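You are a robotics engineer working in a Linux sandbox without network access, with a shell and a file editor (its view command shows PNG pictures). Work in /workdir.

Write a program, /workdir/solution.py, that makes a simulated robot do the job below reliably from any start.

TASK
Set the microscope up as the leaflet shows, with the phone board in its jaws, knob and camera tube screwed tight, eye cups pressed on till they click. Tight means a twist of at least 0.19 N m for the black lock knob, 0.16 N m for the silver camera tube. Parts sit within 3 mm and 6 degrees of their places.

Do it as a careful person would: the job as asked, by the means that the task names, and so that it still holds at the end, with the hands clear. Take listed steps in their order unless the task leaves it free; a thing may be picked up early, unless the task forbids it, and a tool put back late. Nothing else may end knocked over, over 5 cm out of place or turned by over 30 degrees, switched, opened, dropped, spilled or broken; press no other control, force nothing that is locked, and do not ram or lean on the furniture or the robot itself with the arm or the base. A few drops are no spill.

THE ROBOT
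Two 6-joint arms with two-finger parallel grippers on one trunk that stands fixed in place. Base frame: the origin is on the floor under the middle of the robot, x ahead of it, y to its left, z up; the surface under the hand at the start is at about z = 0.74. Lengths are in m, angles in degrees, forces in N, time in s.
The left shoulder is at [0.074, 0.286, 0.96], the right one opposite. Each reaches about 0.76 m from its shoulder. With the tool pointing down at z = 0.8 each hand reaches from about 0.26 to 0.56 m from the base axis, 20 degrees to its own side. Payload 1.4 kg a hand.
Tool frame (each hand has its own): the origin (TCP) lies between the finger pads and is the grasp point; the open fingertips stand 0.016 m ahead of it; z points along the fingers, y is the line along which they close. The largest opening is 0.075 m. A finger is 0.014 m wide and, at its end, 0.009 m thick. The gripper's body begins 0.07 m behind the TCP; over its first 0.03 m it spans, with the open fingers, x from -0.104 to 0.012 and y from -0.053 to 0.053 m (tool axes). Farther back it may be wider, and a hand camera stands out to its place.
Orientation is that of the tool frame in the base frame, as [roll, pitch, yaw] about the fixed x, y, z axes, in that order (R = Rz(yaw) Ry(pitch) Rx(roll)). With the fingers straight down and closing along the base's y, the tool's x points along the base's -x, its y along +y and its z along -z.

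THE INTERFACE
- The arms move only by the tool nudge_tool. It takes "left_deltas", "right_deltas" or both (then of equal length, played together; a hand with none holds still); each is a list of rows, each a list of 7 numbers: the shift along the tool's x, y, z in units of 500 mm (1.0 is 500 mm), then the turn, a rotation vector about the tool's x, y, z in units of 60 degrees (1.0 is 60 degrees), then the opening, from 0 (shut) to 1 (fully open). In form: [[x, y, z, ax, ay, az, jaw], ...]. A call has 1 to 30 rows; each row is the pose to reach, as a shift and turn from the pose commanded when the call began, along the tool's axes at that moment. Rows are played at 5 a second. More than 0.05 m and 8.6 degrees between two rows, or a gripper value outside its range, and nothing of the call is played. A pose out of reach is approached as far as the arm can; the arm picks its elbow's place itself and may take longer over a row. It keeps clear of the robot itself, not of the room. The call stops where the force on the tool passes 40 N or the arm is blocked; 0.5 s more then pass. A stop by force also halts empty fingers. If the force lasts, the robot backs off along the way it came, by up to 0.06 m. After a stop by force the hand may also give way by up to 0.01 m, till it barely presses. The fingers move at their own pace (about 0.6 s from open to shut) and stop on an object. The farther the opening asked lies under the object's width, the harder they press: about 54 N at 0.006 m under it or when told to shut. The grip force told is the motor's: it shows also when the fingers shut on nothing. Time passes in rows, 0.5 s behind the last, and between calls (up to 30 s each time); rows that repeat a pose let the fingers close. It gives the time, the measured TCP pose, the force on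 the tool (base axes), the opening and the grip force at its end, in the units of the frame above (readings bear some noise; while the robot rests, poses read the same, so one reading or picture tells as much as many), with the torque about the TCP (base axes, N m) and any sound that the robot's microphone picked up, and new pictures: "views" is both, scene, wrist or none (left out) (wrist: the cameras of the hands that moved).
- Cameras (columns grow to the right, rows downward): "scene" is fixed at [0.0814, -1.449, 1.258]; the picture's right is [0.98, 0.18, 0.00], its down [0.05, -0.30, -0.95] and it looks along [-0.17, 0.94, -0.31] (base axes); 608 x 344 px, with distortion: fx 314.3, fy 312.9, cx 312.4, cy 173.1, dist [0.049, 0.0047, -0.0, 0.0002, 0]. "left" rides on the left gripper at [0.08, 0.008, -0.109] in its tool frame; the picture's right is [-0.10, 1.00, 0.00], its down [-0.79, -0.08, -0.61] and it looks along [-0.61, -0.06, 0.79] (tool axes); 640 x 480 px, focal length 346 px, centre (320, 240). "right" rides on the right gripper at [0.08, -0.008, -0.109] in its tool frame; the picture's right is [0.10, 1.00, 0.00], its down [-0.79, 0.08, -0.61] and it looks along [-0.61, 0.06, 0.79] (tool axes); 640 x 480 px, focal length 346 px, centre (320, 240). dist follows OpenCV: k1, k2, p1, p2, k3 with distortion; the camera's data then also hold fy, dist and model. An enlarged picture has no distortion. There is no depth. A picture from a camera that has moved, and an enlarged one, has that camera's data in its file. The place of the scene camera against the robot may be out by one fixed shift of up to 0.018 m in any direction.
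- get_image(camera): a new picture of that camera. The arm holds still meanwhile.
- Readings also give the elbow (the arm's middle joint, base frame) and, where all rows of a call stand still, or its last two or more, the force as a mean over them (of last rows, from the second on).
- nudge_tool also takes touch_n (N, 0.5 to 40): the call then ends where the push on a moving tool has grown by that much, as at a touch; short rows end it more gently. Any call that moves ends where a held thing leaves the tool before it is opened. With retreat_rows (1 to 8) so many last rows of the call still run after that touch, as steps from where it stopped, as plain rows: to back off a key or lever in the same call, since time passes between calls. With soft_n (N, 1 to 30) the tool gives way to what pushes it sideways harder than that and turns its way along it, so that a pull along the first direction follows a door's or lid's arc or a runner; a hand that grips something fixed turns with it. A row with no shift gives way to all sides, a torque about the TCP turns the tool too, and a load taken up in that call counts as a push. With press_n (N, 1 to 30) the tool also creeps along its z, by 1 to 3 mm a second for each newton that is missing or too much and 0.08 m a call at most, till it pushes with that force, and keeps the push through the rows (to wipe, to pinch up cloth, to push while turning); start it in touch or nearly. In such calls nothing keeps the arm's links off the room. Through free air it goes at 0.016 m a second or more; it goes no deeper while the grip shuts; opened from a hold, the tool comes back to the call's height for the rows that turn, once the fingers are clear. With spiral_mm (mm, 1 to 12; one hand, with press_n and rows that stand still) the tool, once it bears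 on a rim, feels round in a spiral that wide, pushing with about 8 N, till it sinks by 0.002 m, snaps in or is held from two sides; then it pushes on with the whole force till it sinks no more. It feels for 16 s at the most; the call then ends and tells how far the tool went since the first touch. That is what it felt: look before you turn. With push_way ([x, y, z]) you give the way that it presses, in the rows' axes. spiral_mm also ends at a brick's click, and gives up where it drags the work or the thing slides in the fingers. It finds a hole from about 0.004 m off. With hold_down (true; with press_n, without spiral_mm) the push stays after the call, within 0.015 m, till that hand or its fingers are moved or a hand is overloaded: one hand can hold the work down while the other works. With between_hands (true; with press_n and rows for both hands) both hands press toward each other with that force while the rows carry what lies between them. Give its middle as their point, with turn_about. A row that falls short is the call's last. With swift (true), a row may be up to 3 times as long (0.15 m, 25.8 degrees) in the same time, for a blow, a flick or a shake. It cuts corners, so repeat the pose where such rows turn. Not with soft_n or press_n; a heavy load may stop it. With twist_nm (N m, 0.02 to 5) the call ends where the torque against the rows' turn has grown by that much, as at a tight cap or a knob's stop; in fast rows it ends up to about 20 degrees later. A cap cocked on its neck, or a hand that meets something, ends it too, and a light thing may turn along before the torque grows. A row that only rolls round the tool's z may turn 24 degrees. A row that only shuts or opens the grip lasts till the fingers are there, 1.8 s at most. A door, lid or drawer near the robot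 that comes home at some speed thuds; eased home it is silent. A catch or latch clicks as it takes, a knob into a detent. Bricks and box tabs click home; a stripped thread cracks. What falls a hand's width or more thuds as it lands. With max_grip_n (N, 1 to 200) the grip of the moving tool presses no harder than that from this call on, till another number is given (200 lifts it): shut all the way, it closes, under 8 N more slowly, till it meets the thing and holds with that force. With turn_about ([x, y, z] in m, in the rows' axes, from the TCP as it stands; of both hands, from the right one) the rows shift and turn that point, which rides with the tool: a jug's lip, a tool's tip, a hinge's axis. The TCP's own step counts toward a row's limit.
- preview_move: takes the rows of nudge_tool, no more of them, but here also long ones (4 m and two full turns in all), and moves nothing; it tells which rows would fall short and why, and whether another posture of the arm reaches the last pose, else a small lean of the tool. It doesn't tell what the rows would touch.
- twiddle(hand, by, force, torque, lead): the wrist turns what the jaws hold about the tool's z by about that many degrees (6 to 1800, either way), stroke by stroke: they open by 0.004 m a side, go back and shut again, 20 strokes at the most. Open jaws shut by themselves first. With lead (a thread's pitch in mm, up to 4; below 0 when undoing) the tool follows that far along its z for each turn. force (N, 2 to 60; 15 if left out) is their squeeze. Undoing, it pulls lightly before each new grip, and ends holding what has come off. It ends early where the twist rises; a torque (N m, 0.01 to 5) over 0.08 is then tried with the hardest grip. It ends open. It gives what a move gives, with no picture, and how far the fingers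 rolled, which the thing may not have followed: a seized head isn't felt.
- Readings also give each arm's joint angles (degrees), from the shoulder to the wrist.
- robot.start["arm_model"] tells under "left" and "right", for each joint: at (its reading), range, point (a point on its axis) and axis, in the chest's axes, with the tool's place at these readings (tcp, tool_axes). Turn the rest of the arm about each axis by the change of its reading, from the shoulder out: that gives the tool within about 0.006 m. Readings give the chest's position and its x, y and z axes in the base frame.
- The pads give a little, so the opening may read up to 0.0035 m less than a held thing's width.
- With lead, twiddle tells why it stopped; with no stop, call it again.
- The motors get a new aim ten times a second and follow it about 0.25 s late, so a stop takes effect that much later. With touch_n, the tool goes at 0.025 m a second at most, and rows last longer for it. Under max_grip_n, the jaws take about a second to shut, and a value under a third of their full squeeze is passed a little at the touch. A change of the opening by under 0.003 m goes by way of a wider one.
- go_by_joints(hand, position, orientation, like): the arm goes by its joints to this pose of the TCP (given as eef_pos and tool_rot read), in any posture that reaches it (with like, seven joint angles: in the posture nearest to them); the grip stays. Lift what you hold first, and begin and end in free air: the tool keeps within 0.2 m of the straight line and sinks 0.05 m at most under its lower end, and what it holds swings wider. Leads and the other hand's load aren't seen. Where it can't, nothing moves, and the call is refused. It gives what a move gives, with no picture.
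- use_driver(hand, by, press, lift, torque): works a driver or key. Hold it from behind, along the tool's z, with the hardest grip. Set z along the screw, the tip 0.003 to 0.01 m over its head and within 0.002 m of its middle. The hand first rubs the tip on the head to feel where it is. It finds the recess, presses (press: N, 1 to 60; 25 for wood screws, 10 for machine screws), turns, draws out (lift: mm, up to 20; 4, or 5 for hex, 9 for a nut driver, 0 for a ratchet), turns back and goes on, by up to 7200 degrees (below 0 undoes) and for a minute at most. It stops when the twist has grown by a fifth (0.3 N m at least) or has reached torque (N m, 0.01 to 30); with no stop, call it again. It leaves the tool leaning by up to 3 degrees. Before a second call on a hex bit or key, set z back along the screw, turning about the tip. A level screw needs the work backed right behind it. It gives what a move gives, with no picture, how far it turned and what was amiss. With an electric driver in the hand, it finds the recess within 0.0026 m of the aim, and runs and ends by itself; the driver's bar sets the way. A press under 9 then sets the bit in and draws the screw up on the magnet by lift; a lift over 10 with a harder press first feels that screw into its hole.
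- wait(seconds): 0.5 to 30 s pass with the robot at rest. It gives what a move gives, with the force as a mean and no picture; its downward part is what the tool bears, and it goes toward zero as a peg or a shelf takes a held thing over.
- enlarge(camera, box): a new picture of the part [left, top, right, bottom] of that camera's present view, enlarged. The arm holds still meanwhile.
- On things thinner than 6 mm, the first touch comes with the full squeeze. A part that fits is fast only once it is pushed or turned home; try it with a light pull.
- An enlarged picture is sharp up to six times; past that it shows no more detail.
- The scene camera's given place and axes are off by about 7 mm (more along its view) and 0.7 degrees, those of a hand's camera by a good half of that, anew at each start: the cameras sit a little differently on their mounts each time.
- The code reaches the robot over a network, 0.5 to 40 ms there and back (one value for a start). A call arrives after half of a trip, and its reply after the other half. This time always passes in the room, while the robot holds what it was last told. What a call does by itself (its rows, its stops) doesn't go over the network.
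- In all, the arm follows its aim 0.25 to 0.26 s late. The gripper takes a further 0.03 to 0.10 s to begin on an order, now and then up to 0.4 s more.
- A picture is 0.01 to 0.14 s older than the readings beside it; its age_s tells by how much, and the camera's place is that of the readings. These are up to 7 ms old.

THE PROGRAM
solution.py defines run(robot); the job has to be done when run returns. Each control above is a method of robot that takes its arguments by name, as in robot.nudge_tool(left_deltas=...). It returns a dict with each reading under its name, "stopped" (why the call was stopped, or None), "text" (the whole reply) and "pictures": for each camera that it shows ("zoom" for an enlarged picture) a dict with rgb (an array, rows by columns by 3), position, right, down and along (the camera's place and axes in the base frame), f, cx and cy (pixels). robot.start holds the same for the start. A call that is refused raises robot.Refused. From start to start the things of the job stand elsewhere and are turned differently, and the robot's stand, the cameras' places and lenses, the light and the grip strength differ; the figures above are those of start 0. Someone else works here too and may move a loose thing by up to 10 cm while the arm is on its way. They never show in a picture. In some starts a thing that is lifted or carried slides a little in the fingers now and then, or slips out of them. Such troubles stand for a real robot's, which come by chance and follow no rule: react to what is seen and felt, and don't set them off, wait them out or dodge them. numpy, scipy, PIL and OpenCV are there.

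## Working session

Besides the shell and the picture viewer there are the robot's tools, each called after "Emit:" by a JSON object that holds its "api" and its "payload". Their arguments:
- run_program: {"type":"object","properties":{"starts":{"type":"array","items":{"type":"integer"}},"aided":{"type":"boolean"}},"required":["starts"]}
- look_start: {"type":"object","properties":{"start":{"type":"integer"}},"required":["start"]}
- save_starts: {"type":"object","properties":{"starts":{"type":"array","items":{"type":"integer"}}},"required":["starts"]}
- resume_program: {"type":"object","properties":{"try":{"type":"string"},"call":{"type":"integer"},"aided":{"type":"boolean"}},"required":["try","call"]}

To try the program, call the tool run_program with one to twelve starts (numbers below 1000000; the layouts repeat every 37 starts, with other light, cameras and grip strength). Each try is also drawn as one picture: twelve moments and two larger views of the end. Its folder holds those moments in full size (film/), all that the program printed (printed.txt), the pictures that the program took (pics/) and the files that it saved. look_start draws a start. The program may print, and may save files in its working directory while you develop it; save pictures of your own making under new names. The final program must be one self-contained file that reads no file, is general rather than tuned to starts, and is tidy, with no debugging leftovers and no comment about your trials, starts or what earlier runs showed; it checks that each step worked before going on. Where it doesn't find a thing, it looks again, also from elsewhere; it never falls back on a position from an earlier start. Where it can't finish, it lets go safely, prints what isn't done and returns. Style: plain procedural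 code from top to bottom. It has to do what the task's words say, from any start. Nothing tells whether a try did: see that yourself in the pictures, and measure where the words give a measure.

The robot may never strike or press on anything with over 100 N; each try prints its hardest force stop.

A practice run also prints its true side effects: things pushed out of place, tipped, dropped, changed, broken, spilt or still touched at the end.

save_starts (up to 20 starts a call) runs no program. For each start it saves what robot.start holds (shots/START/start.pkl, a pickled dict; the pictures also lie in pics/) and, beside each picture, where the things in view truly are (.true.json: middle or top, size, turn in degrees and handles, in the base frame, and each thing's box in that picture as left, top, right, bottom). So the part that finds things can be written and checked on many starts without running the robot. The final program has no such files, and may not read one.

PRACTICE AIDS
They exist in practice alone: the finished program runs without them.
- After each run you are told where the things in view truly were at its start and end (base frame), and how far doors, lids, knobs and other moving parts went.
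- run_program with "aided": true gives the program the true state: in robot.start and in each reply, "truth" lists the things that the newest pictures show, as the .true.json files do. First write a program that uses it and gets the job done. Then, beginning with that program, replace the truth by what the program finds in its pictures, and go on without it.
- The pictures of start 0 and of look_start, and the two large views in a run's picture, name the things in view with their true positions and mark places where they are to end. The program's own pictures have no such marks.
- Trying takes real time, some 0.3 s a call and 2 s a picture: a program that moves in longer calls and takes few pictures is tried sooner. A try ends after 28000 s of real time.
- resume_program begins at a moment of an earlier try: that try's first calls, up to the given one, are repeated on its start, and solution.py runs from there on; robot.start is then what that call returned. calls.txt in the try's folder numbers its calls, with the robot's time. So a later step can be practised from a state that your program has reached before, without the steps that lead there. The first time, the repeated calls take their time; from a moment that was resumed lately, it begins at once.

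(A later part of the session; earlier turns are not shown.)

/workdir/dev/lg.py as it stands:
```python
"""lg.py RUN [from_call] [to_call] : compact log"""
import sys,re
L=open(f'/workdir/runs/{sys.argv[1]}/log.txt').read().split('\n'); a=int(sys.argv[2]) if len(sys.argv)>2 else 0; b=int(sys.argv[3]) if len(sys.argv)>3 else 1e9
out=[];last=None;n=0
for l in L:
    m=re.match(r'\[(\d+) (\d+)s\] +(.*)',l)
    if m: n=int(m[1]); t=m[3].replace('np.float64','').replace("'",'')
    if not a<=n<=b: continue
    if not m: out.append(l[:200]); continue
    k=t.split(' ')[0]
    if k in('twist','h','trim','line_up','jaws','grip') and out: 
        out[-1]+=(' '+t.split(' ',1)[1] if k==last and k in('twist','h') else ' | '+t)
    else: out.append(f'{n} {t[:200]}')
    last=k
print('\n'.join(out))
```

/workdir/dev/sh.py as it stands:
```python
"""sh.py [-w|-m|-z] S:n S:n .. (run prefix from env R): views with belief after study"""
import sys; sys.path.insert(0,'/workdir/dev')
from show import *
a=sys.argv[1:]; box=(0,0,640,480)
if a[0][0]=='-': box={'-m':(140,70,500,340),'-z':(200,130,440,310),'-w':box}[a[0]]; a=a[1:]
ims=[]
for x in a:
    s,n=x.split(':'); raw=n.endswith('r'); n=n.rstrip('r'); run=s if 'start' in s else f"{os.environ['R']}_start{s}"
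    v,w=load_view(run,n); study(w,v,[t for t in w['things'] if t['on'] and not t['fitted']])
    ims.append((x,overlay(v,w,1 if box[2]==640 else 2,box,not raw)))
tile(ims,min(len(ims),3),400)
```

View /workdir/tmp/a.png

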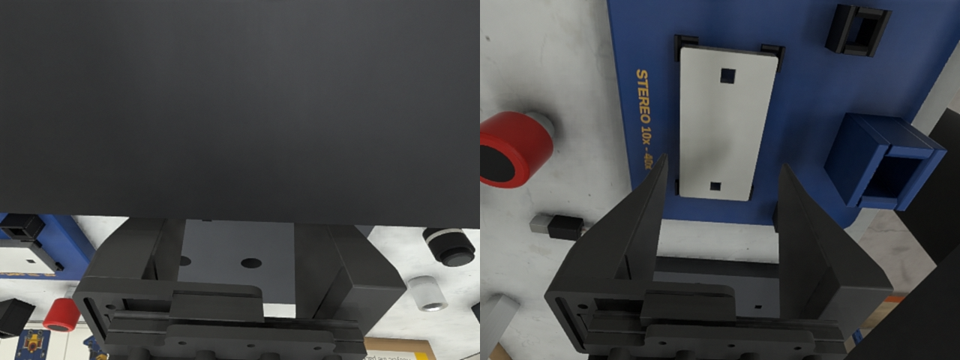

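```bash
cd /workdir && R=042 python dev/sh.py 4:288 4:290 4:292 4:297 4:307 4:312; sed -n 1,104p src/35_kinds.py
```

```text
# The tray's holes: the kinds that can stand in each, its place, its half sizes and how high such a thing's foot is.
TRAY_HOLES = [(("column",), (0, 85), (15.4, 12.4), 5)] + [(("lamp",), (x, 85), (6.4, 6.4), 5) for x in (-80, 80)] + \
    [(("eyepiece", "camera"), (x, 0), (11.9, 0), 5) for x in (-80, 0, 80)] + \
    [(("jaw",), (x, -80), (4.3, 4.3), 12) for x in (-45, 45)]
STAND_HEIGHT = 12


def tray_pieces():
    return [block(110, 115, 0, 21, "foam")] + \
        [patch(*half, 21, "black", mm(*at), sides=0 if half[1] else 16) for _, at, half, _ in TRAY_HOLES]


# How dark the leaflet's panels are, row by row from the top, in squares of 15 mm.
LEAFLET_INK = """
    0101331112201430012100101110 0000111011101100001000010110 0013101110132201232011100210
    0489524441356425552145202320 0366213322433443242244114541 0000110001123233332100012321
    1101641134201641034201231142 0000110231000013210000010110 1043012631043005720021002510
    1066013531032003530022401420 1233024541133014442445523451 2444222321134111211454424431
    1401442133001340001124554100 0100110011002884000019999200 0133212220000894000018999200
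    0045412352002797100008999200 0035511553016786100008899200 1124421443111231111113333111"""
SHEET = turn("x", 60.5) @ mm(0, 156)


def leaflet_pieces():
    return [filling(block(210, 150, -4, 0, "white", SHEET), block(215, 156, -130, 4, "white", SHEET))]


def carton_pieces():
    return [block(150, 90, 0, 170, "card"), patch(125, 55, 90, "white", mm(8, 0, 85) @ turn("x", 90))]


def box_pieces():
    return [filling(block(55, 65, 0, 70, "slate", bevel=2, corner=5, steps=2), block(66, 76, 0, 80, "slate")),
            block(42, 30, 70, 71, "white", mm(0, -60))]


def stand_pieces():
    return [block(41, 24, 0, 4, "silver"), block(25, 7, 4, STAND_HEIGHT, "silver")]


# For each kind: its pieces, into how many turns about its own z it looks the same, and its mass in kg.
ROUND = 24
KINDS = {
    "base": (base_pieces, 1, 1.5), "tray": (tray_pieces, 1, 0), "leaflet": (leaflet_pieces, 1, 0),
    "carton": (carton_pieces, 1, 0), "box": (box_pieces, 1, 0), "stand": (stand_pieces, 2, 0),
    "plate": (plate_pieces, 2, 0.07), "jaw": (jaw_pieces, 1, 0.02), "board": (board_pieces, 1, 0.01),
    "lamp": (lamp_pieces, 1, 0.04), "column": (column_pieces, 2, 0.24), "sleeve": (sleeve_pieces, 2, 0.09),
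    "arm": (arm_pieces, 1, 0.25), "knob": (knob_pieces, ROUND, 0.03), "body": (body_pieces, 1, 0.64),
    "tube": (tube_pieces, ROUND, 0.03), "camera": (camera_pieces, ROUND, 0.06),
    "eyepiece": (eyepiece_pieces, ROUND, 0.04), "cup": (cup_pieces, ROUND, 0.01),
}
BYSTANDERS = ("leaflet", "carton", "box")
LANDMARKS = set(KINDS) - {"stand", *BYSTANDERS}
TOP_HEAVY = ("jaw", "lamp")
PAIRS = ("jaw", "lamp", "eyepiece", "cup")


@functools.cache
def shape_of(kind):
    return build(KINDS[kind][0]())


@functools.cache
def fingers_at(tenths):
    return build(finger_pieces(tenths * MM / 10))


@functools.cache
def palm_shape():
    return build(palm_pieces())


@functools.cache
def trunk_shape():
    return build([block(162, 440, 800, 840, "hand")])


def likenesses(kind):
    """The turns about its own z that leave a thing looking the same."""
    return turn("z", np.arange(KINDS[kind][1]) * 360 / KINDS[kind][1])


@functools.cache
def rest_poses(kind):
    """The ways in which a thing can lie on a flat surface, upright first, and by how many degrees each stands a tip."""
    shape, centre = shape_of(kind), shape_of(kind)["centre"]
    planes = np.unique(ConvexHull(shape["points"]).equations.round(5), axis=0)
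    heights = -planes[:, :3] @ centre - planes[:, 3]
    downs, rests, firmness = [], [], []
    for k in np.argsort(planes[:, 2] + heights * 1e-3):
        down = unit(planes[k, :3])
        others = planes[angle_between(planes[:, :3], down) > 0.5]
        slants = np.sin(np.radians(angle_between(others[:, :3], down)))
        margin = (-(others[:, :3] @ (centre + down * heights[k]) + others[:, 3]) / np.maximum(slants, 1e-6)).min()
        if margin > -1e-5 and all(angle_between(likenesses(kind)[:, :3, :3] @ down, old).min() > 12 for old in downs):
            downs.append(down)
            axis = np.cross(down, -UP)
            lying = turn(axis if norm(axis) > 1e-4 else "x", angle_between(down, -UP))
            middle = apply(lying, shape["middle"])
            rests.append(shift(-middle[0], -middle[1], -apply(lying, shape["points"])[:, 2].min()) @ lying)
            firmness.append(np.degrees(np.arctan2(margin, heights[k])))
    return rests, firmness
```

View /workdir/tmp/a.png

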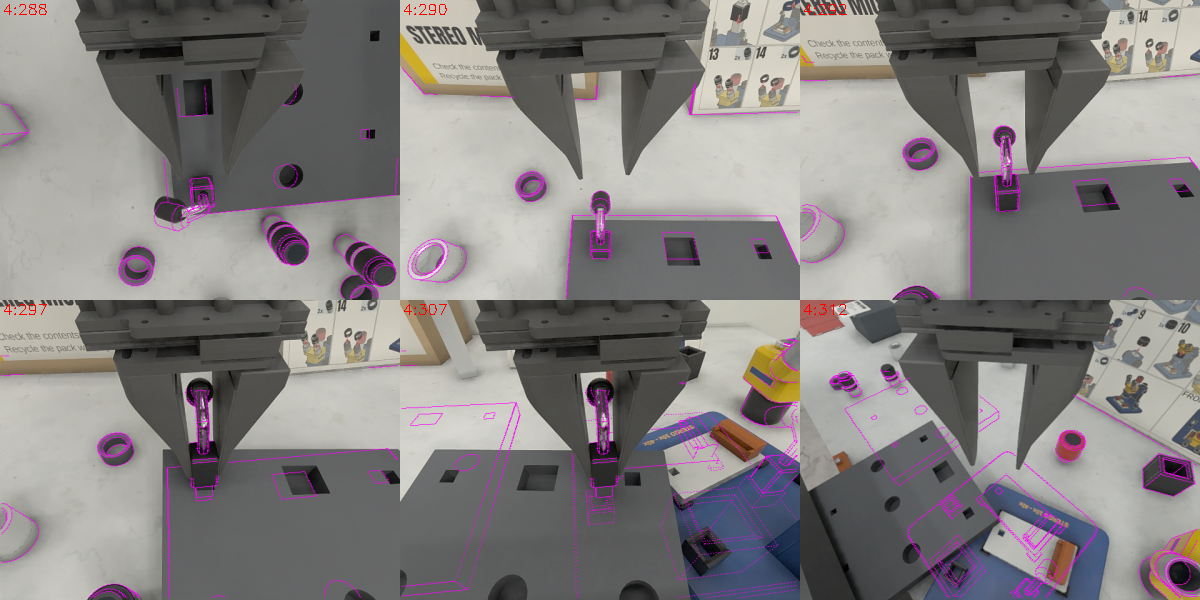

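```bash
cd /workdir && F='grep -v "guesses\| look $"'; python dev/lg.py 042_start5 95 175 | grep -v "guesses\| look $" | cut -c1-170 | head -50; echo ----; python dev/lg.py 042_start1 420 470 | grep -v "guesses\| look $" | cut -c1-170 | head -30; echo ---; python dev/lg.py 042_start7 500 560 | grep -v "guesses\| look $" | cut -c1-170 | head -40
```

```text
95 follow 45.0 off(world) -1.9 -0.9 -3.0 ang 0.6 F -0.7 -0.1 -2.8
96 look plate 0.86/0.7 [0.5 0.1 0.8 | 0.0 -0.1 0.2] err -1.6 1.4 1.1
96 STATE s1 after plate
96 MOVE jaw (left, (3.17), 330.7 377.0 rest 0, tilt, 30, -18.6 12.3 150.8 -11.6 77.5 -33.9)
100 look jaw 0.69/0.8 [-1.2 0.4 0.1 | 0.0 0.2 -0.1] err -9.8 1.3 0.5
101 SHORT r as the arm can: row 1 (row 1: the arm would meet the robots body; short by 0.008 m and 1.0 degrees)
101 FAR 4.5 14.4 -2.3 -14.4 2.9 4.6 None
101 follow 37.0 off(world) -28.2 5.2 35.2 ang 0.7 F 0.8 -0.2 2.4
102 FAR 6.3 8.2 2.9 -16.6 3.3 7.6 None
102 follow 45.0 off(world) -32.3 0.5 33.5 ang 3.2 F 2.1 -0.8 -3.7
102 PRINT Trying again: the fingers did not get round the jaw.
102 FIND AGAIN jaw
103 FAR 3.4 9.7 -1.3 -10.8 3.1 6.3 None
110 FOUND jaw 330.6 376.4 753.5 tilt 0
110 look jaw 0.80/0.3 [-0.2 0.8 0.0 | -0.0 0.0 0.3] err -10.4 0.6 0.5
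110 look jaw 0.84/0.6 [-0.1 -0.5 0.2 | -0.0 0.1 -0.2] err -10.5 0.8 0.5
110 look jaw 0.81/0.8 [-0.7 -1.1 0.2 | -0.0 0.1 -0.0] err -10.3 1.2 0.5
110 MOVE jaw (left, (6.61), 330.7 376.1 rest 0, tilt, 7, 0.2 21.5 138.5 16.5 99.5 -109.0)
110 MOVE jaw None
112 look jaw 0.84/0.3 [0.1 -0.1 0.0 | 0.1 -0.0 0.1] err -10.4 1.4 0.5
113 follow 37.0 off(world) 0.4 0.5 0.1 ang 0.2 F -0.6 -1.3 2.4 | jaws 18.9 53.2
115 follow 30.0 off(world) -2.9 -0.6 -1.3 ang 0.7 F -0.2 0.2 -3.2 | grip (0.86, slid, 2.7)
116 look jaw 0.85/1.4 [0.1 -1.0 -0.0 | -1.0 0.1 -0.1] err -11.2 2.4 1.0
116 MOVE jaw (left, (5.22), 373.7 71.6 rest 0, tilt, 7, 47.5 41.2 95.3 42.7 97.9 -80.6) | grip (0.72, slid, 0.4)
119 follow 23.0 off(world) 0.1 0.3 3.1 ang 0.4 F -0.9 0.1 3.8 | jaws 30.4 0.1
121 follow 45.0 off(world) -2.5 2.4 -3.7 ang 0.7 F 0.7 0.2 -3.2
122 look jaw 0.69/0.5 [-0.4 -0.7 0.3 | 0.1 0.1 0.3] err -4.4 1.5 0.2
122 MOVE jaw (right, (1.35), 374.7 72.5 rest 0, tilt, 0, 53.4 57.9 61.5 61.5 88.3 -96.6)
128 look jaw 0.78/0.3 [-0.1 -0.0 0.2 | 0.2 0.1 0.1] err -4.3 1.5 0.4
129 follow 37.0 off(world) -0.5 0.0 -0.4 ang 0.4 F 0.4 1.0 1.8 | jaws 44.6 53.3
131 follow 30.0 off(world) -1.6 -3.6 -5.0 ang 0.9 F 0.0 -1.7 -2.1 | grip (0.53, slid, 2.3) | grip (0.53, slid, 2.3)
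132 look jaw 0.50/1.4 [1.0 0.1 -0.1 | 0.0 -1.8 -0.1] err -4.1 1.6 0.2
132 MOVE jaw (right, (0.43), goal, tilt, 2, 29.5 43.7 89.6 50.4 88.1 30.9) | grip (0.82, slid, 1.1)
135 look base 0.67/0.8 err -0.7 2.0 0.1 ; plate 0.78/0.6 | line_up miss 0.74
140 follow 11.0 off(world) 0.1 0.6 4.4 ang 0.2 F 1.2 0.4 4.5 | h 0.4 0.4
141 follow 4.4 off(world) 0.1 0.6 6.2 ang 0.2 F 0.3 -0.1 6.0 | h 0.2 | jaws 56.8 0.0
143 follow 45.0 off(world) -1.7 -1.5 -3.0 ang 0.7 F -1.4 0.4 -2.7
144 look jaw 0.74/0.8 [0.7 -0.3 0.4 | -0.0 -0.5 0.4] err -1.0 1.2 0.2
144 MOVE jaw None
144 MOVE jaw None
144 SWAP False
144 MOVE jaw None
144 SHOVE jaw (left, 12.5 21.7 0.0)
149 look jaw 0.74/0.5 [-0.1 0.4 0.7 | 0.1 0.1 -0.1] err -6.0 4.2 -0.3
150 follow 32.0 off(world) -0.5 1.7 -1.3 ang 0.4 F 0.8 -0.3 1.6
151 follow 25.0 off(world) -1.6 -0.3 -1.4 ang 0.5 F -6.4 2.8 0.0
152 follow 41.5 off(world) -2.3 1.4 -5.6 ang 1.1 F 0.2 1.0 -2.9
152 FIND AGAIN jaw
158 FOUND jaw 558.0 139.5 750.0 tilt 89
158 look jaw 0.79/0.5 [-0.2 0.2 -1.8 | 0.2 -0.1 -0.3] err -5.3 7.0 -0.1
----
420 grip (0.73, slid, 4.6)
420 look eyepiece 0.73/0.8 [-0.8 0.4 0.8 | 0.4 0.9 -0.1] err 1.9 -22.0 1.6
420 MOVE eyepiece (right, (0.19), goal, tilt, 39, 42.9 41.7 95.6 3.0 76.6 -14.4) | grip (0.62, slid, 0.2)
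423 follow 23.0 off(world) 2.1 2.8 7.1 ang 1.0 F 1.2 -0.6 4.6 | jaws 41.4 0.0
425 follow 45.0 off(world) -0.2 0.7 -2.9 ang 0.2 F 3.4 4.5 -1.8
426 look eyepiece 0.57/3.0 [-3.8 -1.7 -2.7 | 0.8 2.2 -0.6] err 7.3 -13.7 0.6
426 MOVE column (right, (4.52), 392.3 337.9 rest 0, tilt, 60, 65.3 75.5 36.1 5.6 94.5 4.6)
428 look column 0.15/0.6 [-0.0 1.6 -0.0 | -0.0 0.0 0.1] err -29.7 -85.4 62.2
428 PRINT Trying again: the column is not where it was.
428 FIND AGAIN column
437 FOUND column 420.3 382.1 755.0 tilt 90
437 look column 0.45/2.9 [-3.1 0.2 -11.8 | -0.7 2.3 -1.4] err 3.0 -32.1 -0.1
437 look column 0.49/2.6 [0.9 1.1 -1.7 | 0.7 -1.1 -1.2] err 3.7 -31.1 -0.5
437 look column 0.45/2.0 [1.1 -0.3 -1.9 | 0.0 -0.8 0.8] err 3.7 -31.1 -0.5
437 MOVE column (left, (5.63), 467.9 456.2 rest 88, tilt, 29, -2.9 28.1 126.2 15.0 116.5 50.0)
439 look column 0.38/3.1 [4.3 -2.1 -7.0 | -0.4 -1.0 0.5] err 3.8 -31.2 -0.5
439 PRINT Trying again: the column is not where it was.
439 FIND AGAIN column
445 FOUND column 439.5 411.1 755.0 tilt 89
445 look column 0.70/0.9 [-0.3 -1.2 -0.6 | 0.1 -0.6 0.3] err 16.8 -11.5 -0.4
445 look column 0.69/1.2 [-0.9 0.1 0.4 | -0.2 0.6 0.1] err 17.2 -11.4 -0.5
445 look column 0.73/0.8 [-0.1 -0.5 0.2 | 0.1 -0.2 -0.2] err 17.1 -11.3 -0.6
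445 MOVE column (left, (9.05), 397.2 347.1 rest 88, tilt, 2, -26.4 51.9 80.4 50.3 90.4 55.2)
447 look column 0.76/3.5 [-1.9 -0.2 1.8 | -0.2 0.2 -1.4] err 17.7 -9.9 -1.3
448 follow 37.0 off(world) 2.2 1.2 22.5 ang 0.9 F -4.7 -1.2 11.8
449 follow 45.0 off(world) -2.6 -0.3 -2.9 ang 0.5 F 0.5 -0.5 -2.7
449 PRINT Trying again: the fingers did not get round the column.
449 FIND AGAIN column
455 FOUND column 439.7 411.6 755.0 tilt 89
455 look column 0.69/0.7 [-0.6 -0.7 -1.1 | -0.2 -0.1 0.5] err 17.1 -11.9 -0.3
---
500 grip (0.75, slid, 0.9)
501 follow 23.0 off(world) -0.1 0.6 3.7 ang 0.5 F 0.2 -1.7 3.6 | jaws 45.0 0.0
503 follow 45.0 off(world) -0.2 -0.5 -3.8 ang 0.5 F 3.4 4.7 -1.4
504 look cup 0.84/0.7 [-0.0 -1.2 -0.3 | -0.0 0.2 0.2] err 35.4 -209.7 21.8
504 MOVE column (right, (1.7), 622.2 77.1 rest 0, tilt, 52, 29.4 68.8 37.9 24.5 78.4 -9.4)
506 look column 0.85/1.4 [1.8 -0.5 -0.6 | 0.0 -0.0 1.2] err -1.4 22.3 -0.9
507 follow 37.0 off(world) -0.3 -1.4 -1.6 ang 0.4 F -10.0 -6.0 -0.3 | trim -0.1 -2.2 -1.0 | jaws 29.6 59.3
510 follow 30.0 off(world) -2.8 -2.8 -28.1 ang 2.2 F -4.4 -1.9 -3.9 | grip (0.82, slid, 3.0)
511 look column 0.79/1.5 [0.8 -1.7 -0.4 | -0.2 -0.4 -0.1] err 0.2 23.5 -0.7
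511 MOVE column (right, (0.64), goal, tilt, 52, 22.3 25.7 110.6 -3.6 107.8 13.0) | grip (0.79, slid, 0.9)
513 look base None
513 PRINT Trying again: the base is not where it was.
513 FIND AGAIN base
518 look base 0.79/0.5 err 5.2 16.5 -0.2
518 MOVE column (right, (0.64), goal, tilt, 52, 22.3 25.3 111.3 -3.5 107.6 13.1) | grip (0.83, slid, 8.3)
523 look base None ; column 0.83/0.8 [-0.2 2.2 -3.2 | 1.4 0.1 -0.0] err 6.1 18.6 -0.2
523 PRINT Trying again: the base is not where it was.
523 FIND AGAIN base
524 STOPPED stopped in row 20 (right hand): the held thing left the tool; the commanded pose is now th
524 SOUND [heard: thud]
530 look base 0.80/0.4 err 5.1 16.0 -0.2
530 FIND AGAIN column
539 FOUND column 321.5 -457.8 753.9 tilt 92
539 look column 0.55/1.5 [-0.1 3.2 5.6 | 0.0 0.4 -0.9] err -162.9 -84.7 2.0
539 look column 0.29/1.9 [-2.2 2.7 1.2 | 0.0 0.3 -0.2] err -162.9 -84.7 2.0
539 look column 0.64/4.1 [2.8 -5.0 -4.9 | 0.3 -3.7 1.1] err -160.7 -83.0 0.5
539 MOVE column (right, (14.12), 317.6 -384.3 rest 94, tilt, 29, -42.0 34.6 113.7 47.6 63.5 -110.0)
541 look column 0.52/3.5 [-1.6 4.6 2.8 | 0.4 -0.2 0.8] err -163.7 -86.0 -1.7
542 follow 37.0 off(world) -0.7 -1.4 0.3 ang 0.2 F -0.9 0.4 1.3 | jaws 0.0 41.5 | jaws 44.8 0.1
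545 follow 45.0 off(world) -1.5 1.9 -2.0 ang 0.6 F 0.4 0.8 -3.5
545 PRINT Trying again: the fingers did not close on the column as they should.
545 FIND AGAIN column
551 FOUND column 321.2 -458.8 748.5 tilt 89
551 look column 0.49/0.4 [0.7 0.5 1.4 | 0.7 -0.2 0.7] err -160.5 -79.7 -3.1
551 look column 0.46/2.4 [-2.3 1.4 -1.9 | -0.6 0.1 -0.4] err -160.8 -80.3 -4.8
551 look column 0.44/3.6 [5.4 3.3 4.7 | 0.7 -0.1 -0.2] err -160.8 -80.3 -4.8
551 MOVE column (right, (3.54), 324.1 -535.3 rest 89, tilt, 14, -8.4 24.0 140.4 15.8 103.9 -100.0)
554 look column 0.38/2.9 [7.0 0.5 0.4 | -0.1 0.4 -0.2] err -160.8 -80.4 -4.8
554 PRINT Trying again: the column is not where it was.
554 FIND AGAIN column
```

```bash
cd /workdir && R=042 python dev/sh.py 1:426 1:428 1:447 7:541 7:554 7:511; sed -n 1,395p src/60_search.py
```

```text
# ----------------------------------------------------------------------------------------------
# Finding things: poses on a grid are rated by colours and edges, and the best ones are fitted
# ----------------------------------------------------------------------------------------------

def add_maps(view):
    """At half size: how much each pixel looks like each paint, and how near it is to an edge of each direction."""
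    rgb = cv2.pyrDown(view["rgb"]).astype(np.float32)
    least = np.minimum.reduce(cv2.split(rgb))
    low, high = np.percentile(least, (80, 96))
    rgb = rgb * np.float32(PALETTE[PAINT["table"]] / np.median(rgb[(least >= low) & (least <= high)], 0)) + 8
    mean = rgb @ np.full(3, 1 / 3, np.float32)
    tints, paints = rgb / mean[..., None] - 1, []
    for name, colour in zip(COLOURS, np.float32(PALETTE + 8)):
        tint, light = colour / colour.mean() - 1, np.log(mean / colour.mean())
        depth = np.clip(tints @ tint / (tint @ tint + 1e-6), 0.6, 1.7)
        off_tint = norm(tints - depth[..., None] * tint) / ((0.16 if name == "black" else 0.08) + 0.16 * norm(tint))
        darkest = {"black": -3, "silver": -1.1, "blue": -1, "white": -0.3, "table": -0.25, "foam": -0.3}.get(name, -0.7)
        paints.append(np.exp(-off_tint ** 2 / 2 - (light - np.clip(light, darkest, 0.5)) ** 2 / 0.06))
    paints[PAINT["glass"]] = np.max([paints[PAINT[name]] for name in ("glass", "black", "silver")], 0)
    right, down = (cv2.Sobel(view["tones"], -1, *order, scale=1 / 8) for order in ((1, 0), (0, 1)))
    xx, yy, xy = (np.einsum("...i,...i", *pair) for pair in ((right, right), (down, down), (right, down)))
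    level, slant = (xx - yy) / (xx + yy + 5), 2 * xy / (xx + yy + 5)
    edges = [np.uint8(np.maximum(cv2.addWeighted(level, np.cos(a), slant, np.sin(a), 0), 0) * 255) for a in np.arange(8) * np.pi / 4]
    view["paints"] = np.uint8(np.array(paints) * 255)
    view["edges"] = {size: np.array([cv2.blur(cv2.dilate(e, np.ones((size, size), np.uint8)), (3, 3))[::2, ::2] for e in edges])
                     for size in (5, 11)}


def add_known(world, view, things):
    """At half size: how far off the known things and the hand are, and where they account for the colour seen."""
    if "paints" not in view:
        add_maps(view)
    pixels = np.stack(np.meshgrid(*(np.arange(3.0, n, 8) for n in view["size"])), -1)
    depth, paint, _, owner = (v.reshape(*pixels.shape[:2], -1).repeat(4, 0).repeat(4, 1)[..., 0]
                              for v in cast(scene_of(world, view, things), rays_of(view, pixels).reshape(-1, 3)))
    view["depth"] = np.pad(np.float32(np.minimum(depth, 9))[1:-1, 1:-1], 1)
    view["known"] = np.isin(owner, [k for k, t in enumerate(things) if t["kind"] in ("leaflet", "carton")]) | (owner >= len(things))
    for p in np.unique(paint[owner >= 0]):
        view["known"] |= (cv2.dilate(np.uint8((paint == p) & (owner >= 0)), None, iterations=3) > 0) & (view["paints"][p] > 100)


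def half_pixels(view, x, y, z):
    """Where points in the camera's axes fall in the half-size maps, as one number each."""
    (cx, cy), (width, height) = view["centre"].tolist(), (view["size"] // 2).tolist()
    scale = view["f"] / 2 / np.maximum(z, 0.01)
    return np.int32(np.clip(y * scale + (cy + 1) / 2, 0, height - 1)) * width + np.int32(np.clip(x * scale + (cx + 1) / 2, 0, width - 1))


@functools.cache
def template(kind, round_about, down):
    """Edge points with their directions, and points on faces with their paints, as seen from one side."""
    shape = shape_of(kind)
    view = {"f": 500.0, "centre": np.array([319.5, 319.5]), "size": np.array([640, 640])}
    at = shift(z=max(0.35, 3 * shape["radius"])) @ turn("y", 180 - 15 * down) @ turn("z", -20 * round_about) @ \
        shift(*-shape["middle"])
    line, rng = outline(view, [(shape, at)], 0, 120), np.random.default_rng(0)
    weights = np.cumsum(sureness(line["change"]) + 0.3 * line["border"])
    picked = np.searchsorted(weights, (np.arange(48) * 0.618034 % 1) * weights[-1])
    ends = shape["points"][shape["edges"][line["edges"][picked]]]
    rays = rays_of(view, np.stack(np.meshgrid(*np.linspace(line["pixels"].min(0), line["pixels"].max(0), 50).T), -1))
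    depth, paint = cast([(shape, at)], rays.reshape(-1, 3))[:2]
    grid = paint.reshape(50, 50).astype(np.uint8)
    inner = (cv2.erode(grid, None) == cv2.dilate(grid, None)).ravel()
    weights = np.isfinite(depth) * (inner + 0.01)
    weights /= np.maximum(np.bincount(paint, weights)[paint], 2) ** 0.75
    spots = rng.choice(len(paint), 24, p=weights / weights.sum())
    faces = apply(inverse(at), rays.reshape(-1, 3)[spots] * depth[spots, None])
    return np.float32(faces.T), paint[spots], np.float32(line["points"][picked].T), np.float32(unit(ends[:, 1] - ends[:, 0]).T)


def rate(view, kind, poses, fine):
    """For many poses of a thing: the shares of its edges and of its colours that are there, and the share in sight."""
    local = np.float32(inverse(view["camera"]) @ poses)
    spin, place, n = local[:, :3, :3], local[:, :3, 3:], 48 if fine else 16
    way = -np.einsum("ni,nij->nj", apply(local, shape_of(kind)["middle"]), spin)
    sides = np.round(np.degrees(np.arctan2(way[:, 1], way[:, 0])) / 20) % 18 * 13 + np.round(np.degrees(np.arccos(unit(way)[:, 2])) / 15)
    sides, which = np.unique(sides.astype(int), return_inverse=True)
    faces, paints, points, tangents = (np.array(v) for v in zip(*(template(kind, *divmod(int(s), 13)) for s in sides)))
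    x, y, z = np.moveaxis(spin @ faces[which, :, :n // 2] + place, 1, 0)
    spots = half_pixels(view, x, y, z)
    seen = np.float32(view["depth"].take(spots) > z - 0.015)
    colours = np.einsum("ij,ij->i", view["paints"].take(paints[which, :n // 2] * view["depth"].size + spots), seen)
    shown = seen @ np.ones(n // 2, np.float32)
    colours, edges = colours / 255 / (shown + 0.2), np.zeros(len(poses))
    some = np.flatnonzero(colours > 0.45)
    x, y, z = np.moveaxis(spin[some] @ points[which[some], :, :n] + place[some], 1, 0)
    dx, dy, dz = np.moveaxis(spin[some] @ tangents[which[some], :, :n], 1, 0)
    spots = half_pixels(view, x, y, z)
    seen = np.float32(view["depth"].take(spots) > z - 0.015)
    normal = np.int32(np.arctan2(dx * z - x * dz, y * dz - dy * z) * (8 / np.pi) + 8.5) % 8
    met = view["edges"][5 if fine else 11].take(normal * view["depth"].size + spots)
    edges[some] = np.einsum("ij,ij->i", met, seen) / 255 / (seen @ np.ones(n, np.float32) + 1)
    return edges, colours, shown / (n // 2)


def view_worth(views, places, radius):
    """How good each picture is for a thing of this radius at each of these places."""
    worth = []
    for view in views:
        local = apply(inverse(view["camera"]), places)
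        x, y, z = local.T[:, None] + 0.7 * radius * np.array([[0, 1, -1, 0, 0], [0, 0, 0, 1, -1], [0] * 5])[..., None]
        seen = view["depth"].take(half_pixels(view, x, y, z)) > np.maximum(z - radius - 0.03, 0.01)
        worth.append(seen.mean(0) ** 3 / np.maximum(norm(local), 0.2 + radius) ** 2)
    return np.array(worth)


def rate_all(views, kind, poses, fine, count):
    """The ratings of many poses, each from the pictures that show its place best."""
    shape = shape_of(kind)
    places, which = np.unique(np.round(apply(poses, shape["middle"]) / 0.02).astype(int) @ [1, 1000, 1000000],
                              return_index=True, return_inverse=True)[1:]
    worth = view_worth(views, apply(poses[places], shape["middle"]), shape["radius"])
    worth *= worth >= np.sort(worth, 0)[-min(count, len(views))]
    total, weight = np.zeros(len(poses)), np.zeros(len(poses))
    for view, good in zip(views, worth):
        chosen = np.flatnonzero(good[which] > 0.3)
        for some in np.array_split(chosen, len(chosen) // 5000 + 1) if len(chosen) else ():
            edges, colours, seen = rate(view, kind, poses[some], fine)
            total[some] += edges * colours * seen ** 2
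            weight[some] += seen ** 2
    return total / (weight + 0.1)


def floor_at(world, places):
    """The height of the table, or of the tray or the base on it, under these places."""
    floor = np.full(len(places), TABLE)
    for thing in present(world, "tray", "base"):
        _, _, half, _, high = thing["shape"]["solids"][0]
        floor[(np.abs(apply(inverse(thing["at"]), places)[:, :2]) < half).all(1)] = TABLE + high
    return floor


def likely_places(views, kind, region, step):
    """The places on a grid near which some picture shows the thing's main colour beside an edge."""
    shape = shape_of(kind)
    places = np.stack(np.meshgrid(*(np.arange(low, high, step) for low, high in region), [TABLE + 0.015]), -1).reshape(-1, 3)
    worth = view_worth(views, places, 0.01)
    worth *= worth >= np.sort(worth, 0)[-min(2, len(views))]
    likely = np.zeros(len(places), bool)
    size = np.ones((min(int(shape["radius"] * 700), 90) + 3,) * 2, np.uint8)
    for view, good in zip(views, worth > 0):
        if good.any():
            near = np.minimum(cv2.dilate(view["paints"][shape["main"]] * ~view["known"], None), view["edges"][5].max(0))
            spots = half_pixels(view, *apply(inverse(view["camera"]), places[good]).T)
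            likely[good] |= cv2.dilate(cv2.blur(near, (3, 3)), size).take(spots) > 130
    return places[likely]


def distinct(kind, poses, scores, count, apart):
    """The best poses that differ from each other by so many metres at some corner."""
    shape = shape_of(kind)
    marks = shape["middle"] + np.vstack([np.zeros(3), np.eye(3) * shape["radius"] * 0.6])
    order = np.argsort(-scores)[:4000]
    alike = likenesses(kind)
    marks = marks[[0, 3]] if len(alike) > 2 else marks
    spots, kept = apply(poses[order], marks), []
    while len(order) and len(kept) < count:
        kept.append(order[0])
        others = (norm(spots[:, None] - apply(poses[order[0]] @ alike[:2], marks)).max(2) > apart).all(1)
        order, spots = order[others], spots[others]
    return poses[kept], scores[kept]


def leaning_candidates(world, views, kind, poses):
    """Poses near these at which a thing seems to lie if it may lean on something."""
    shape, rng = shape_of(kind), world["dice"]
    for size in (1, 1, 0.6, 0.35) if len(poses) else ():
        pivots = pose(None, apply(poses, shape["middle"]))
        turns = Rotation.from_rotvec(rng.normal(0, 0.2 * size, (250 * len(poses), 3))).as_matrix()
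        nudges = pose(turns, rng.normal(0, size * np.array([0.002, 0.002, 0.004]), (len(turns), 3))).reshape(250, -1, 4, 4)
        tried = (pivots @ nudges @ inverse(pivots) @ poses).reshape(-1, 4, 4)
        tried = np.concatenate([poses, tried[(tried[:, 2, :3] @ shape["skin"].T + tried[:, 2, 3:] > TABLE - 0.002).all(1)]])
        poses = distinct(kind, tried, rate_all(views, kind, tried, True, 3), 6, 0.25 * shape["radius"] + 0.003)[0]
    return [at for at in poses[:3] if unclaimed(world, kind, at)]


def candidates(world, views, kind, region, rests, count, spread=3):
    """The poses in a region at which a thing of this kind most seems to lie."""
    shape = shape_of(kind)
    step = 0.004 + 0.07 * shape["radius"]
    places = likely_places(views, kind, region, step)
    places[:, 2] = floor_at(world, places) if shape["radius"] < 0.1 else TABLE
    found, ratings = [np.zeros((0, 4, 4))], [np.zeros(0)]
    for rest in rests if len(places) else ():
        alike = KINDS[kind][1] if abs(rest[2, 2]) > 0.999 else 1
        gap = min(np.degrees(1.6 * step / shape["radius"]), 24)
        spins = turn("z", np.array([-90.0]) if kind in BYSTANDERS else np.arange(0, 360 / alike, gap if alike <= 2 else 360))
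        poses = (shift(*places.T)[:, None] @ (spins @ rest)).reshape(-1, 4, 4)
        poses = distinct(kind, poses, rate_all(views, kind, poses, False, min(spread, 2)), 40, 2 * step)[0]
        nudges = np.stack(np.meshgrid(*[np.linspace(-0.9, 0.9, 5)] * 2, np.linspace(-0.8, 0.8, 5 if alike <= 2 else 1)), -1).reshape(-1, 3)
        pivots = pose(None, apply(poses, shape["middle"]))[:, None]
        poses = (pivots @ shift(*nudges.T[:2] * step) @ turn("z", nudges[:, 2] * gap) @ inverse(pivots) @ poses[:, None]).reshape(-1, 4, 4)
        found.append(poses)
    for tray in present(world, "tray"):
        found += [tray["at"] @ mm(*at, foot) @ turn("z", np.arange(4) * 90.0) for kinds, at, _, foot in TRAY_HOLES if kind in kinds]
    poses = np.concatenate(found)
    if not len(poses):
        return []
    poses, ratings = distinct(kind, poses, rate_all(views, kind, poses, True, spread), 3 * count, 0.25 * shape["radius"] + 0.003)
    free = [k for k, at in enumerate(poses) if unclaimed(world, kind, at)][:count]
    return [poses[k] for k in free if ratings[k] > max(0.15, 0.6 * ratings[free[0]])]


def colour_match(view, shape, at):
    """For a thing at this pose in the camera's axes: how well its colours are there and end at its rim, and its share in sight."""
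    corners = project(view, apply(at, shape["points"]))
    step = max(2.0, np.ptp(corners, axis=0).max() / 26)
    pixels = np.stack(np.meshgrid(*map(np.arange, corners.min(0) - 4 * step, corners.max(0) + 5 * step, [step] * 2)), -1)
    rays = rays_of(view, pixels)
    depth, paint = (v.reshape(rays.shape[:2]) for v in cast([(shape, at)], rays.reshape(-1, 3))[:2])
    spots, inside = half_pixels(view, *np.moveaxis(rays, -1, 0)), np.isfinite(depth)
    clear = view["depth"].take(spots) > np.minimum(depth, apply(at, shape["middle"])[2] + 9 * inside) - 0.005
    near, far = (cv2.dilate(np.uint8(inside), None, iterations=n) for n in (1, 3))
    ring = spots[(far > near) & clear & ~view["known"].take(spots)]
    spilt = view["paints"][shape["main"]].take(ring) / 255 @ (1 - view["paints"][PAINT["silver"]].take(ring) / 255) / (len(ring) + 20)
    weights = (inside & clear) * (0.1 + (cv2.erode(np.uint8(paint), None) == cv2.dilate(np.uint8(paint), None)))
    own = (view["paints"].take(paint * view["depth"].size + spots) * weights).sum() / 255 / (weights.sum() + 0.5)
    return own * (1 - spilt) ** 2, (inside & clear).sum() / (inside.sum() + 1)


def shading_match(view, shape, at):
    """For a thing of one colour at this pose in the camera's axes: how well its upper faces are the bright ones."""
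    corners = project(view, apply(at, shape["points"]))
    pixels = np.stack(np.meshgrid(*map(np.arange, np.floor(corners.min(0)), corners.max(0) + 1)), -1)
    depth, paint, normal, _ = cast([(shape, at)], rays_of(view, pixels).reshape(-1, 3))
    inner = cv2.erode(np.uint8((paint == shape["main"]) & np.isfinite(depth)).reshape(pixels.shape[:2]), None, iterations=2) > 0
    if inner.sum() < 30:
        return 0.7
    upward = cv2.GaussianBlur(np.float32(normal @ view["camera"][2, :3]).reshape(inner.shape), (0, 0), 1.1)
    a, b = (v[inner] - v[inner].mean() for v in (upward, sample(view["tones"], pixels)[..., 0]))
    return np.clip(0.4 + 0.8 * (a @ b) / (norm(a) * norm(b) + 1e-6), 0.4, 1.1)


def judge(world, views, kind, at, others, sizes, count):
    """Fits a supposed thing to its best pictures in turn; gives a score of up to 1 and the fitted pose."""
    shape = shape_of(kind)
    worth = view_worth(views, apply(at, shape["middle"])[None], shape["radius"])[:, 0]
    spread, shake = upright_spread(shape, at, *sizes), upright_spread(shape, at, 1.5, 1.5, 0.4, 0.4)
    total, weight = 0.0, 0.12
    for k in np.argsort(-worth)[:min(count, (worth > 0.3).sum())]:
        view = views[k]
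        scene = scene_of(world, view, others)
        fit = match(view, [(shape, inverse(view["camera"]) @ at)] + scene, 0, spread + shake, 80)
        if fit:
            colours, seen = colour_match(view, shape, fit["at"])
            colours *= shading_match(view, shape, fit["at"]) if kind == "jaw" else 1
            total += fit["fit"] * colours * np.exp(-max(fit["surprise"] - 2.5, 0) / 4) * seen ** 2
            weight += seen ** 2
            if believable(fit):
                at = at @ from_twist(spread @ np.linalg.solve(spread + shake, fit["moved"]))
                spread = spread - spread @ np.linalg.solve(np.eye(6) + fit["information"] @ (spread + shake), fit["information"]) @ spread
            if weight > 1 and total < 0.15 * weight:
                break
    return total / weight, at


def solid_distance(shape, points):
    """How far points, given in a thing's axes, lie outside its plain solids."""
    flat, least = np.float32(points.reshape(-1, 3).T), np.float32(np.inf)
    for at, form, half, low, high in shape["solids"]:
        x, y, z = np.float32(at[:3, :3].T) @ flat - np.float32(at[:3, 3] @ at[:3, :3] + [0, 0, (low + high) / 2])[:, None]
        x, y = (np.abs(x) - float(half[0]), np.abs(y) - float(half[1])) if form == "square" else (np.sqrt(x * x + y * y) - float(half[0]), -1)
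        z = np.abs(z) - float(high - low) / 2
        outside = np.sqrt(np.maximum(x, 0) ** 2 + np.maximum(y, np.float32(0)) ** 2 + np.maximum(z, 0) ** 2)
        least = np.minimum(least, outside + np.minimum(np.maximum(np.maximum(x, y), z), 0))
    return least.reshape(points.shape[:-1])


def overlap(world, shape, at, thing):
    """The share of either of two things' surfaces that lies in the other."""
    between = inverse(place_of(world, thing)) @ at
    if norm(apply(between, shape["middle"]) - thing["shape"]["middle"]) > shape["radius"] + thing["shape"]["radius"]:
        return 0.0
    return max((solid_distance(thing["shape"], apply(between, shape["skin"])) < 0.001).mean(),
               (solid_distance(shape, apply(inverse(between), thing["shape"]["skin"])) < 0.001).mean())


def unclaimed(world, kind, at):
    """Whether no known thing is where this one would be; the tray and the base may hold a part of it."""
    return all(overlap(world, shape_of(kind), at, thing) < (0.45 if thing["kind"] in ("tray", "base", "stand") else 0.12)
               for thing in present(world))


def settle(world, thing, guess, fitted, across):
    """Enters a found thing; one that is much as a resting guess has it is taken to be at that guess's height."""
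    shape = thing["shape"]
    rise = np.inf if guess is None else (apply(fitted, shape["middle"]) - apply(guess, shape["middle"]))[2]
    resting = abs(rise) < 0.003 + 0.04 * shape["radius"] or thing["kind"] not in GRIPS
    if resting and guess[2, 2] > 0.999 and fitted[2, 2] > 0.99:
        middle = apply(fitted, shape["middle"]) - rise * UP
        at, sizes = pose(None, middle) @ turn("z", heading(fitted)) @ shift(*-shape["middle"]), (across, 0.4, 0.3, 5)
    elif resting and angle_between(guess[2, :3], fitted[2, :3]) < 6:
        at, sizes = shift(z=-rise) @ fitted, (across, 0.8, 2.5, 5)
    else:
        at, sizes = fitted, (across, 2.5, 5, 5)
    put_thing(world, thing, at, upright_spread(shape, at, *sizes))
    lowest = apply(at, shape["points"])[:, 2].min()
    thing["sunk"] = max(floor_at(world, at[None, :3, 3])[0] - lowest, 0.0) * (thing["kind"] in GRIPS and at[2, 2] > 0.98)
    if thing["kind"] == "board" and abs(lowest - TABLE - STAND_HEIGHT * MM) < 0.002:
        stand = next(t for t in world["things"] if t["kind"] == "stand")
        put_thing(world, stand, at @ mm(z=-STAND_HEIGHT), spread_of(0.1, 0.1, 0.1, 0.1))


def guesses_for(world, views, kind, region, care):
    """How a thing may lie in a region: for each way a score, the resting pose that was tried if any, and the fitted pose.

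    With care 0 one picture will do, with 2 any part may have fallen over, and with 3 it may lean on something."""
    rests = rest_poses(kind)[0] if kind in TOP_HEAVY or (care > 1 and kind in GRIPS) else [shift(*-shape_of(kind)["middle"][:2])]
    rests, known, guesses = rests + [mm(z=STAND_HEIGHT)] * (kind == "board"), present(world), []
    poses = candidates(world, views, kind, region, rests, 4 + 4 * (len(rests) > 2), 3 if care else 1)
    for guess in poses:
        score, fitted = judge(world, views, kind, guess, known, *(((3, 1.5, 4, 6), 4) if care else ((12, 12, 4, 6), 1)))
        guesses.append((score * (1 if guess[2, 2] > 0.999 or kind in TOP_HEAVY else 0.85), guess, fitted if care else guess))
    if care > 2 and kind in GRIPS and max([score for score, _, _ in guesses], default=1) < 0.6:
        for guess in leaning_candidates(world, views, kind, np.array(poses + [fitted for _, _, fitted in guesses])):
            score, fitted = judge(world, views, kind, guess, known, (3, 3, 6, 6), 4)
            guesses.append((0.85 * score, None, fitted))
    return guesses


def search(world, views, kinds, region, care=1):
    """Looks for the missing things of these kinds in the pictures, the surest first; gives those that it found.

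    Places that looked a little like a thing are kept as leads."""
    found, wanted = [], [t for t in world["things"] if t["lost"] and t["kind"] in kinds and not t["on"]]
    for _ in range(3):
        missing = dict.fromkeys(t["kind"] for t in wanted if t["lost"])
        if not missing or not views:
            break
        before = len(found)
        for view in views:
            add_known(world, view, present(world))
        guesses = [(*guess, kind) for kind in missing for guess in guesses_for(world, views, kind, region, care)]
        for score, guess, fitted, kind in sorted(guesses, key=lambda g: -g[0]):
            thing = next((t for t in wanted if t["lost"] and t["kind"] == kind), None)
            if thing and score > (0.15 if kind in BYSTANDERS else 0.3 if care < 3 else 0.25) and unclaimed(world, kind, fitted):
                settle(world, thing, guess, fitted, 4 if care else 25)
                thing["score"] = score
                found.append(thing)
            if care < 3 and score > 0.06:
                world["leads"].append((score, kind, fitted))
        if len(found) == before or care > 2:
            break
    return found


def find_leaflet(world, views):
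    """Finds the leaflet, which stands at the back facing the robot, by the pattern of its panels."""
    ink = np.float32([list(row) for row in LEAFLET_INK.split()])
    cells = apply(SHEET, np.stack(np.meshgrid(np.arange(-202.5, 210, 15), np.arange(114.5, -148, -15), 0), -1).reshape(-1, 3) * MM)
    for view in views:
        add_known(world, view, present(world))
        light = np.log(cv2.pyrDown(view["rgb"]).min(2) + np.float32(20))
        view["ink"] = cv2.GaussianBlur(np.minimum(cv2.blur(cv2.dilate(light, np.ones((21, 21))), (15, 15)) - light, 1.1), (0, 0), 1.8)

    def likeness(spots, every):
        poses, due = shift(spots[:, 0], spots[:, 1], TABLE) @ turn("z", spots[:, 2]), ink.ravel()[::every]
        total = np.zeros(len(spots))
        for view in views:
            local = np.float32(inverse(view["camera"]) @ poses)
            some = np.flatnonzero((local[:, 2, 3] > 0.15) & (norm(local[:, :2, 3]) < 1.2 * local[:, 2, 3]))
            x, y, z = np.moveaxis(local[some, :3, :3] @ np.float32(cells[::every].T) + local[some, :3, 3:], 1, 0)
            pixels = half_pixels(view, x, y, z)
            seen, dark = np.float32(view["depth"].take(pixels) > z), view["ink"].take(pixels)
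            count = seen.sum(1, keepdims=True) + 1e-3
            a, b = ((v - (v * seen).sum(1, keepdims=True) / count) * seen for v in (dark, due))
            total[some] += np.maximum((a * b).sum(1) / (norm(a) * norm(b) + 1e-3), 0) ** 4 * count[:, 0] * every / ink.size
        return total

    def grid(*axes):
        return np.stack(np.meshgrid(*axes), -1).reshape(-1, 3)

    spots = grid(np.arange(0.48, 0.86, 0.014), np.arange(-0.45, 0.3, 0.016), np.arange(-102, -77, 6))
    for every, kept, size in ((3, 12, 0.5), (1, 1, 0.2)):
        spots = (spots[np.argsort(-likeness(spots, every))[:kept], None] + grid(*[(-1, 0, 1)] * 3) * [0.014, 0.016, 6] * size).reshape(-1, 3)
    scores = likeness(spots, 1)
    if scores.max() > 0.4:
        x, y, yaw = spots[scores.argmax()]
        leaflet = next(t for t in world["things"] if t["kind"] == "leaflet")
        put_thing(world, leaflet, shift(x, y, TABLE) @ turn("z", yaw), spread_of(3, 0.1, 0.1, 1))


def review(world, views, things):
    """Learns from earlier pictures where these things are, and then places those pictures' cameras anew."""
    now = {hand: world[hand]["read"] for hand in HANDS}
    for view in views:
        note_joints(world, view["hand"], view["q"])
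        study(world, view, things, others=False)
    for view in views:
        note_joints(world, view["hand"], view["q"])
        view["camera"] = camera_of(world, view["hand"])
    for hand in HANDS:
        note_joints(world, hand, now[hand])
```

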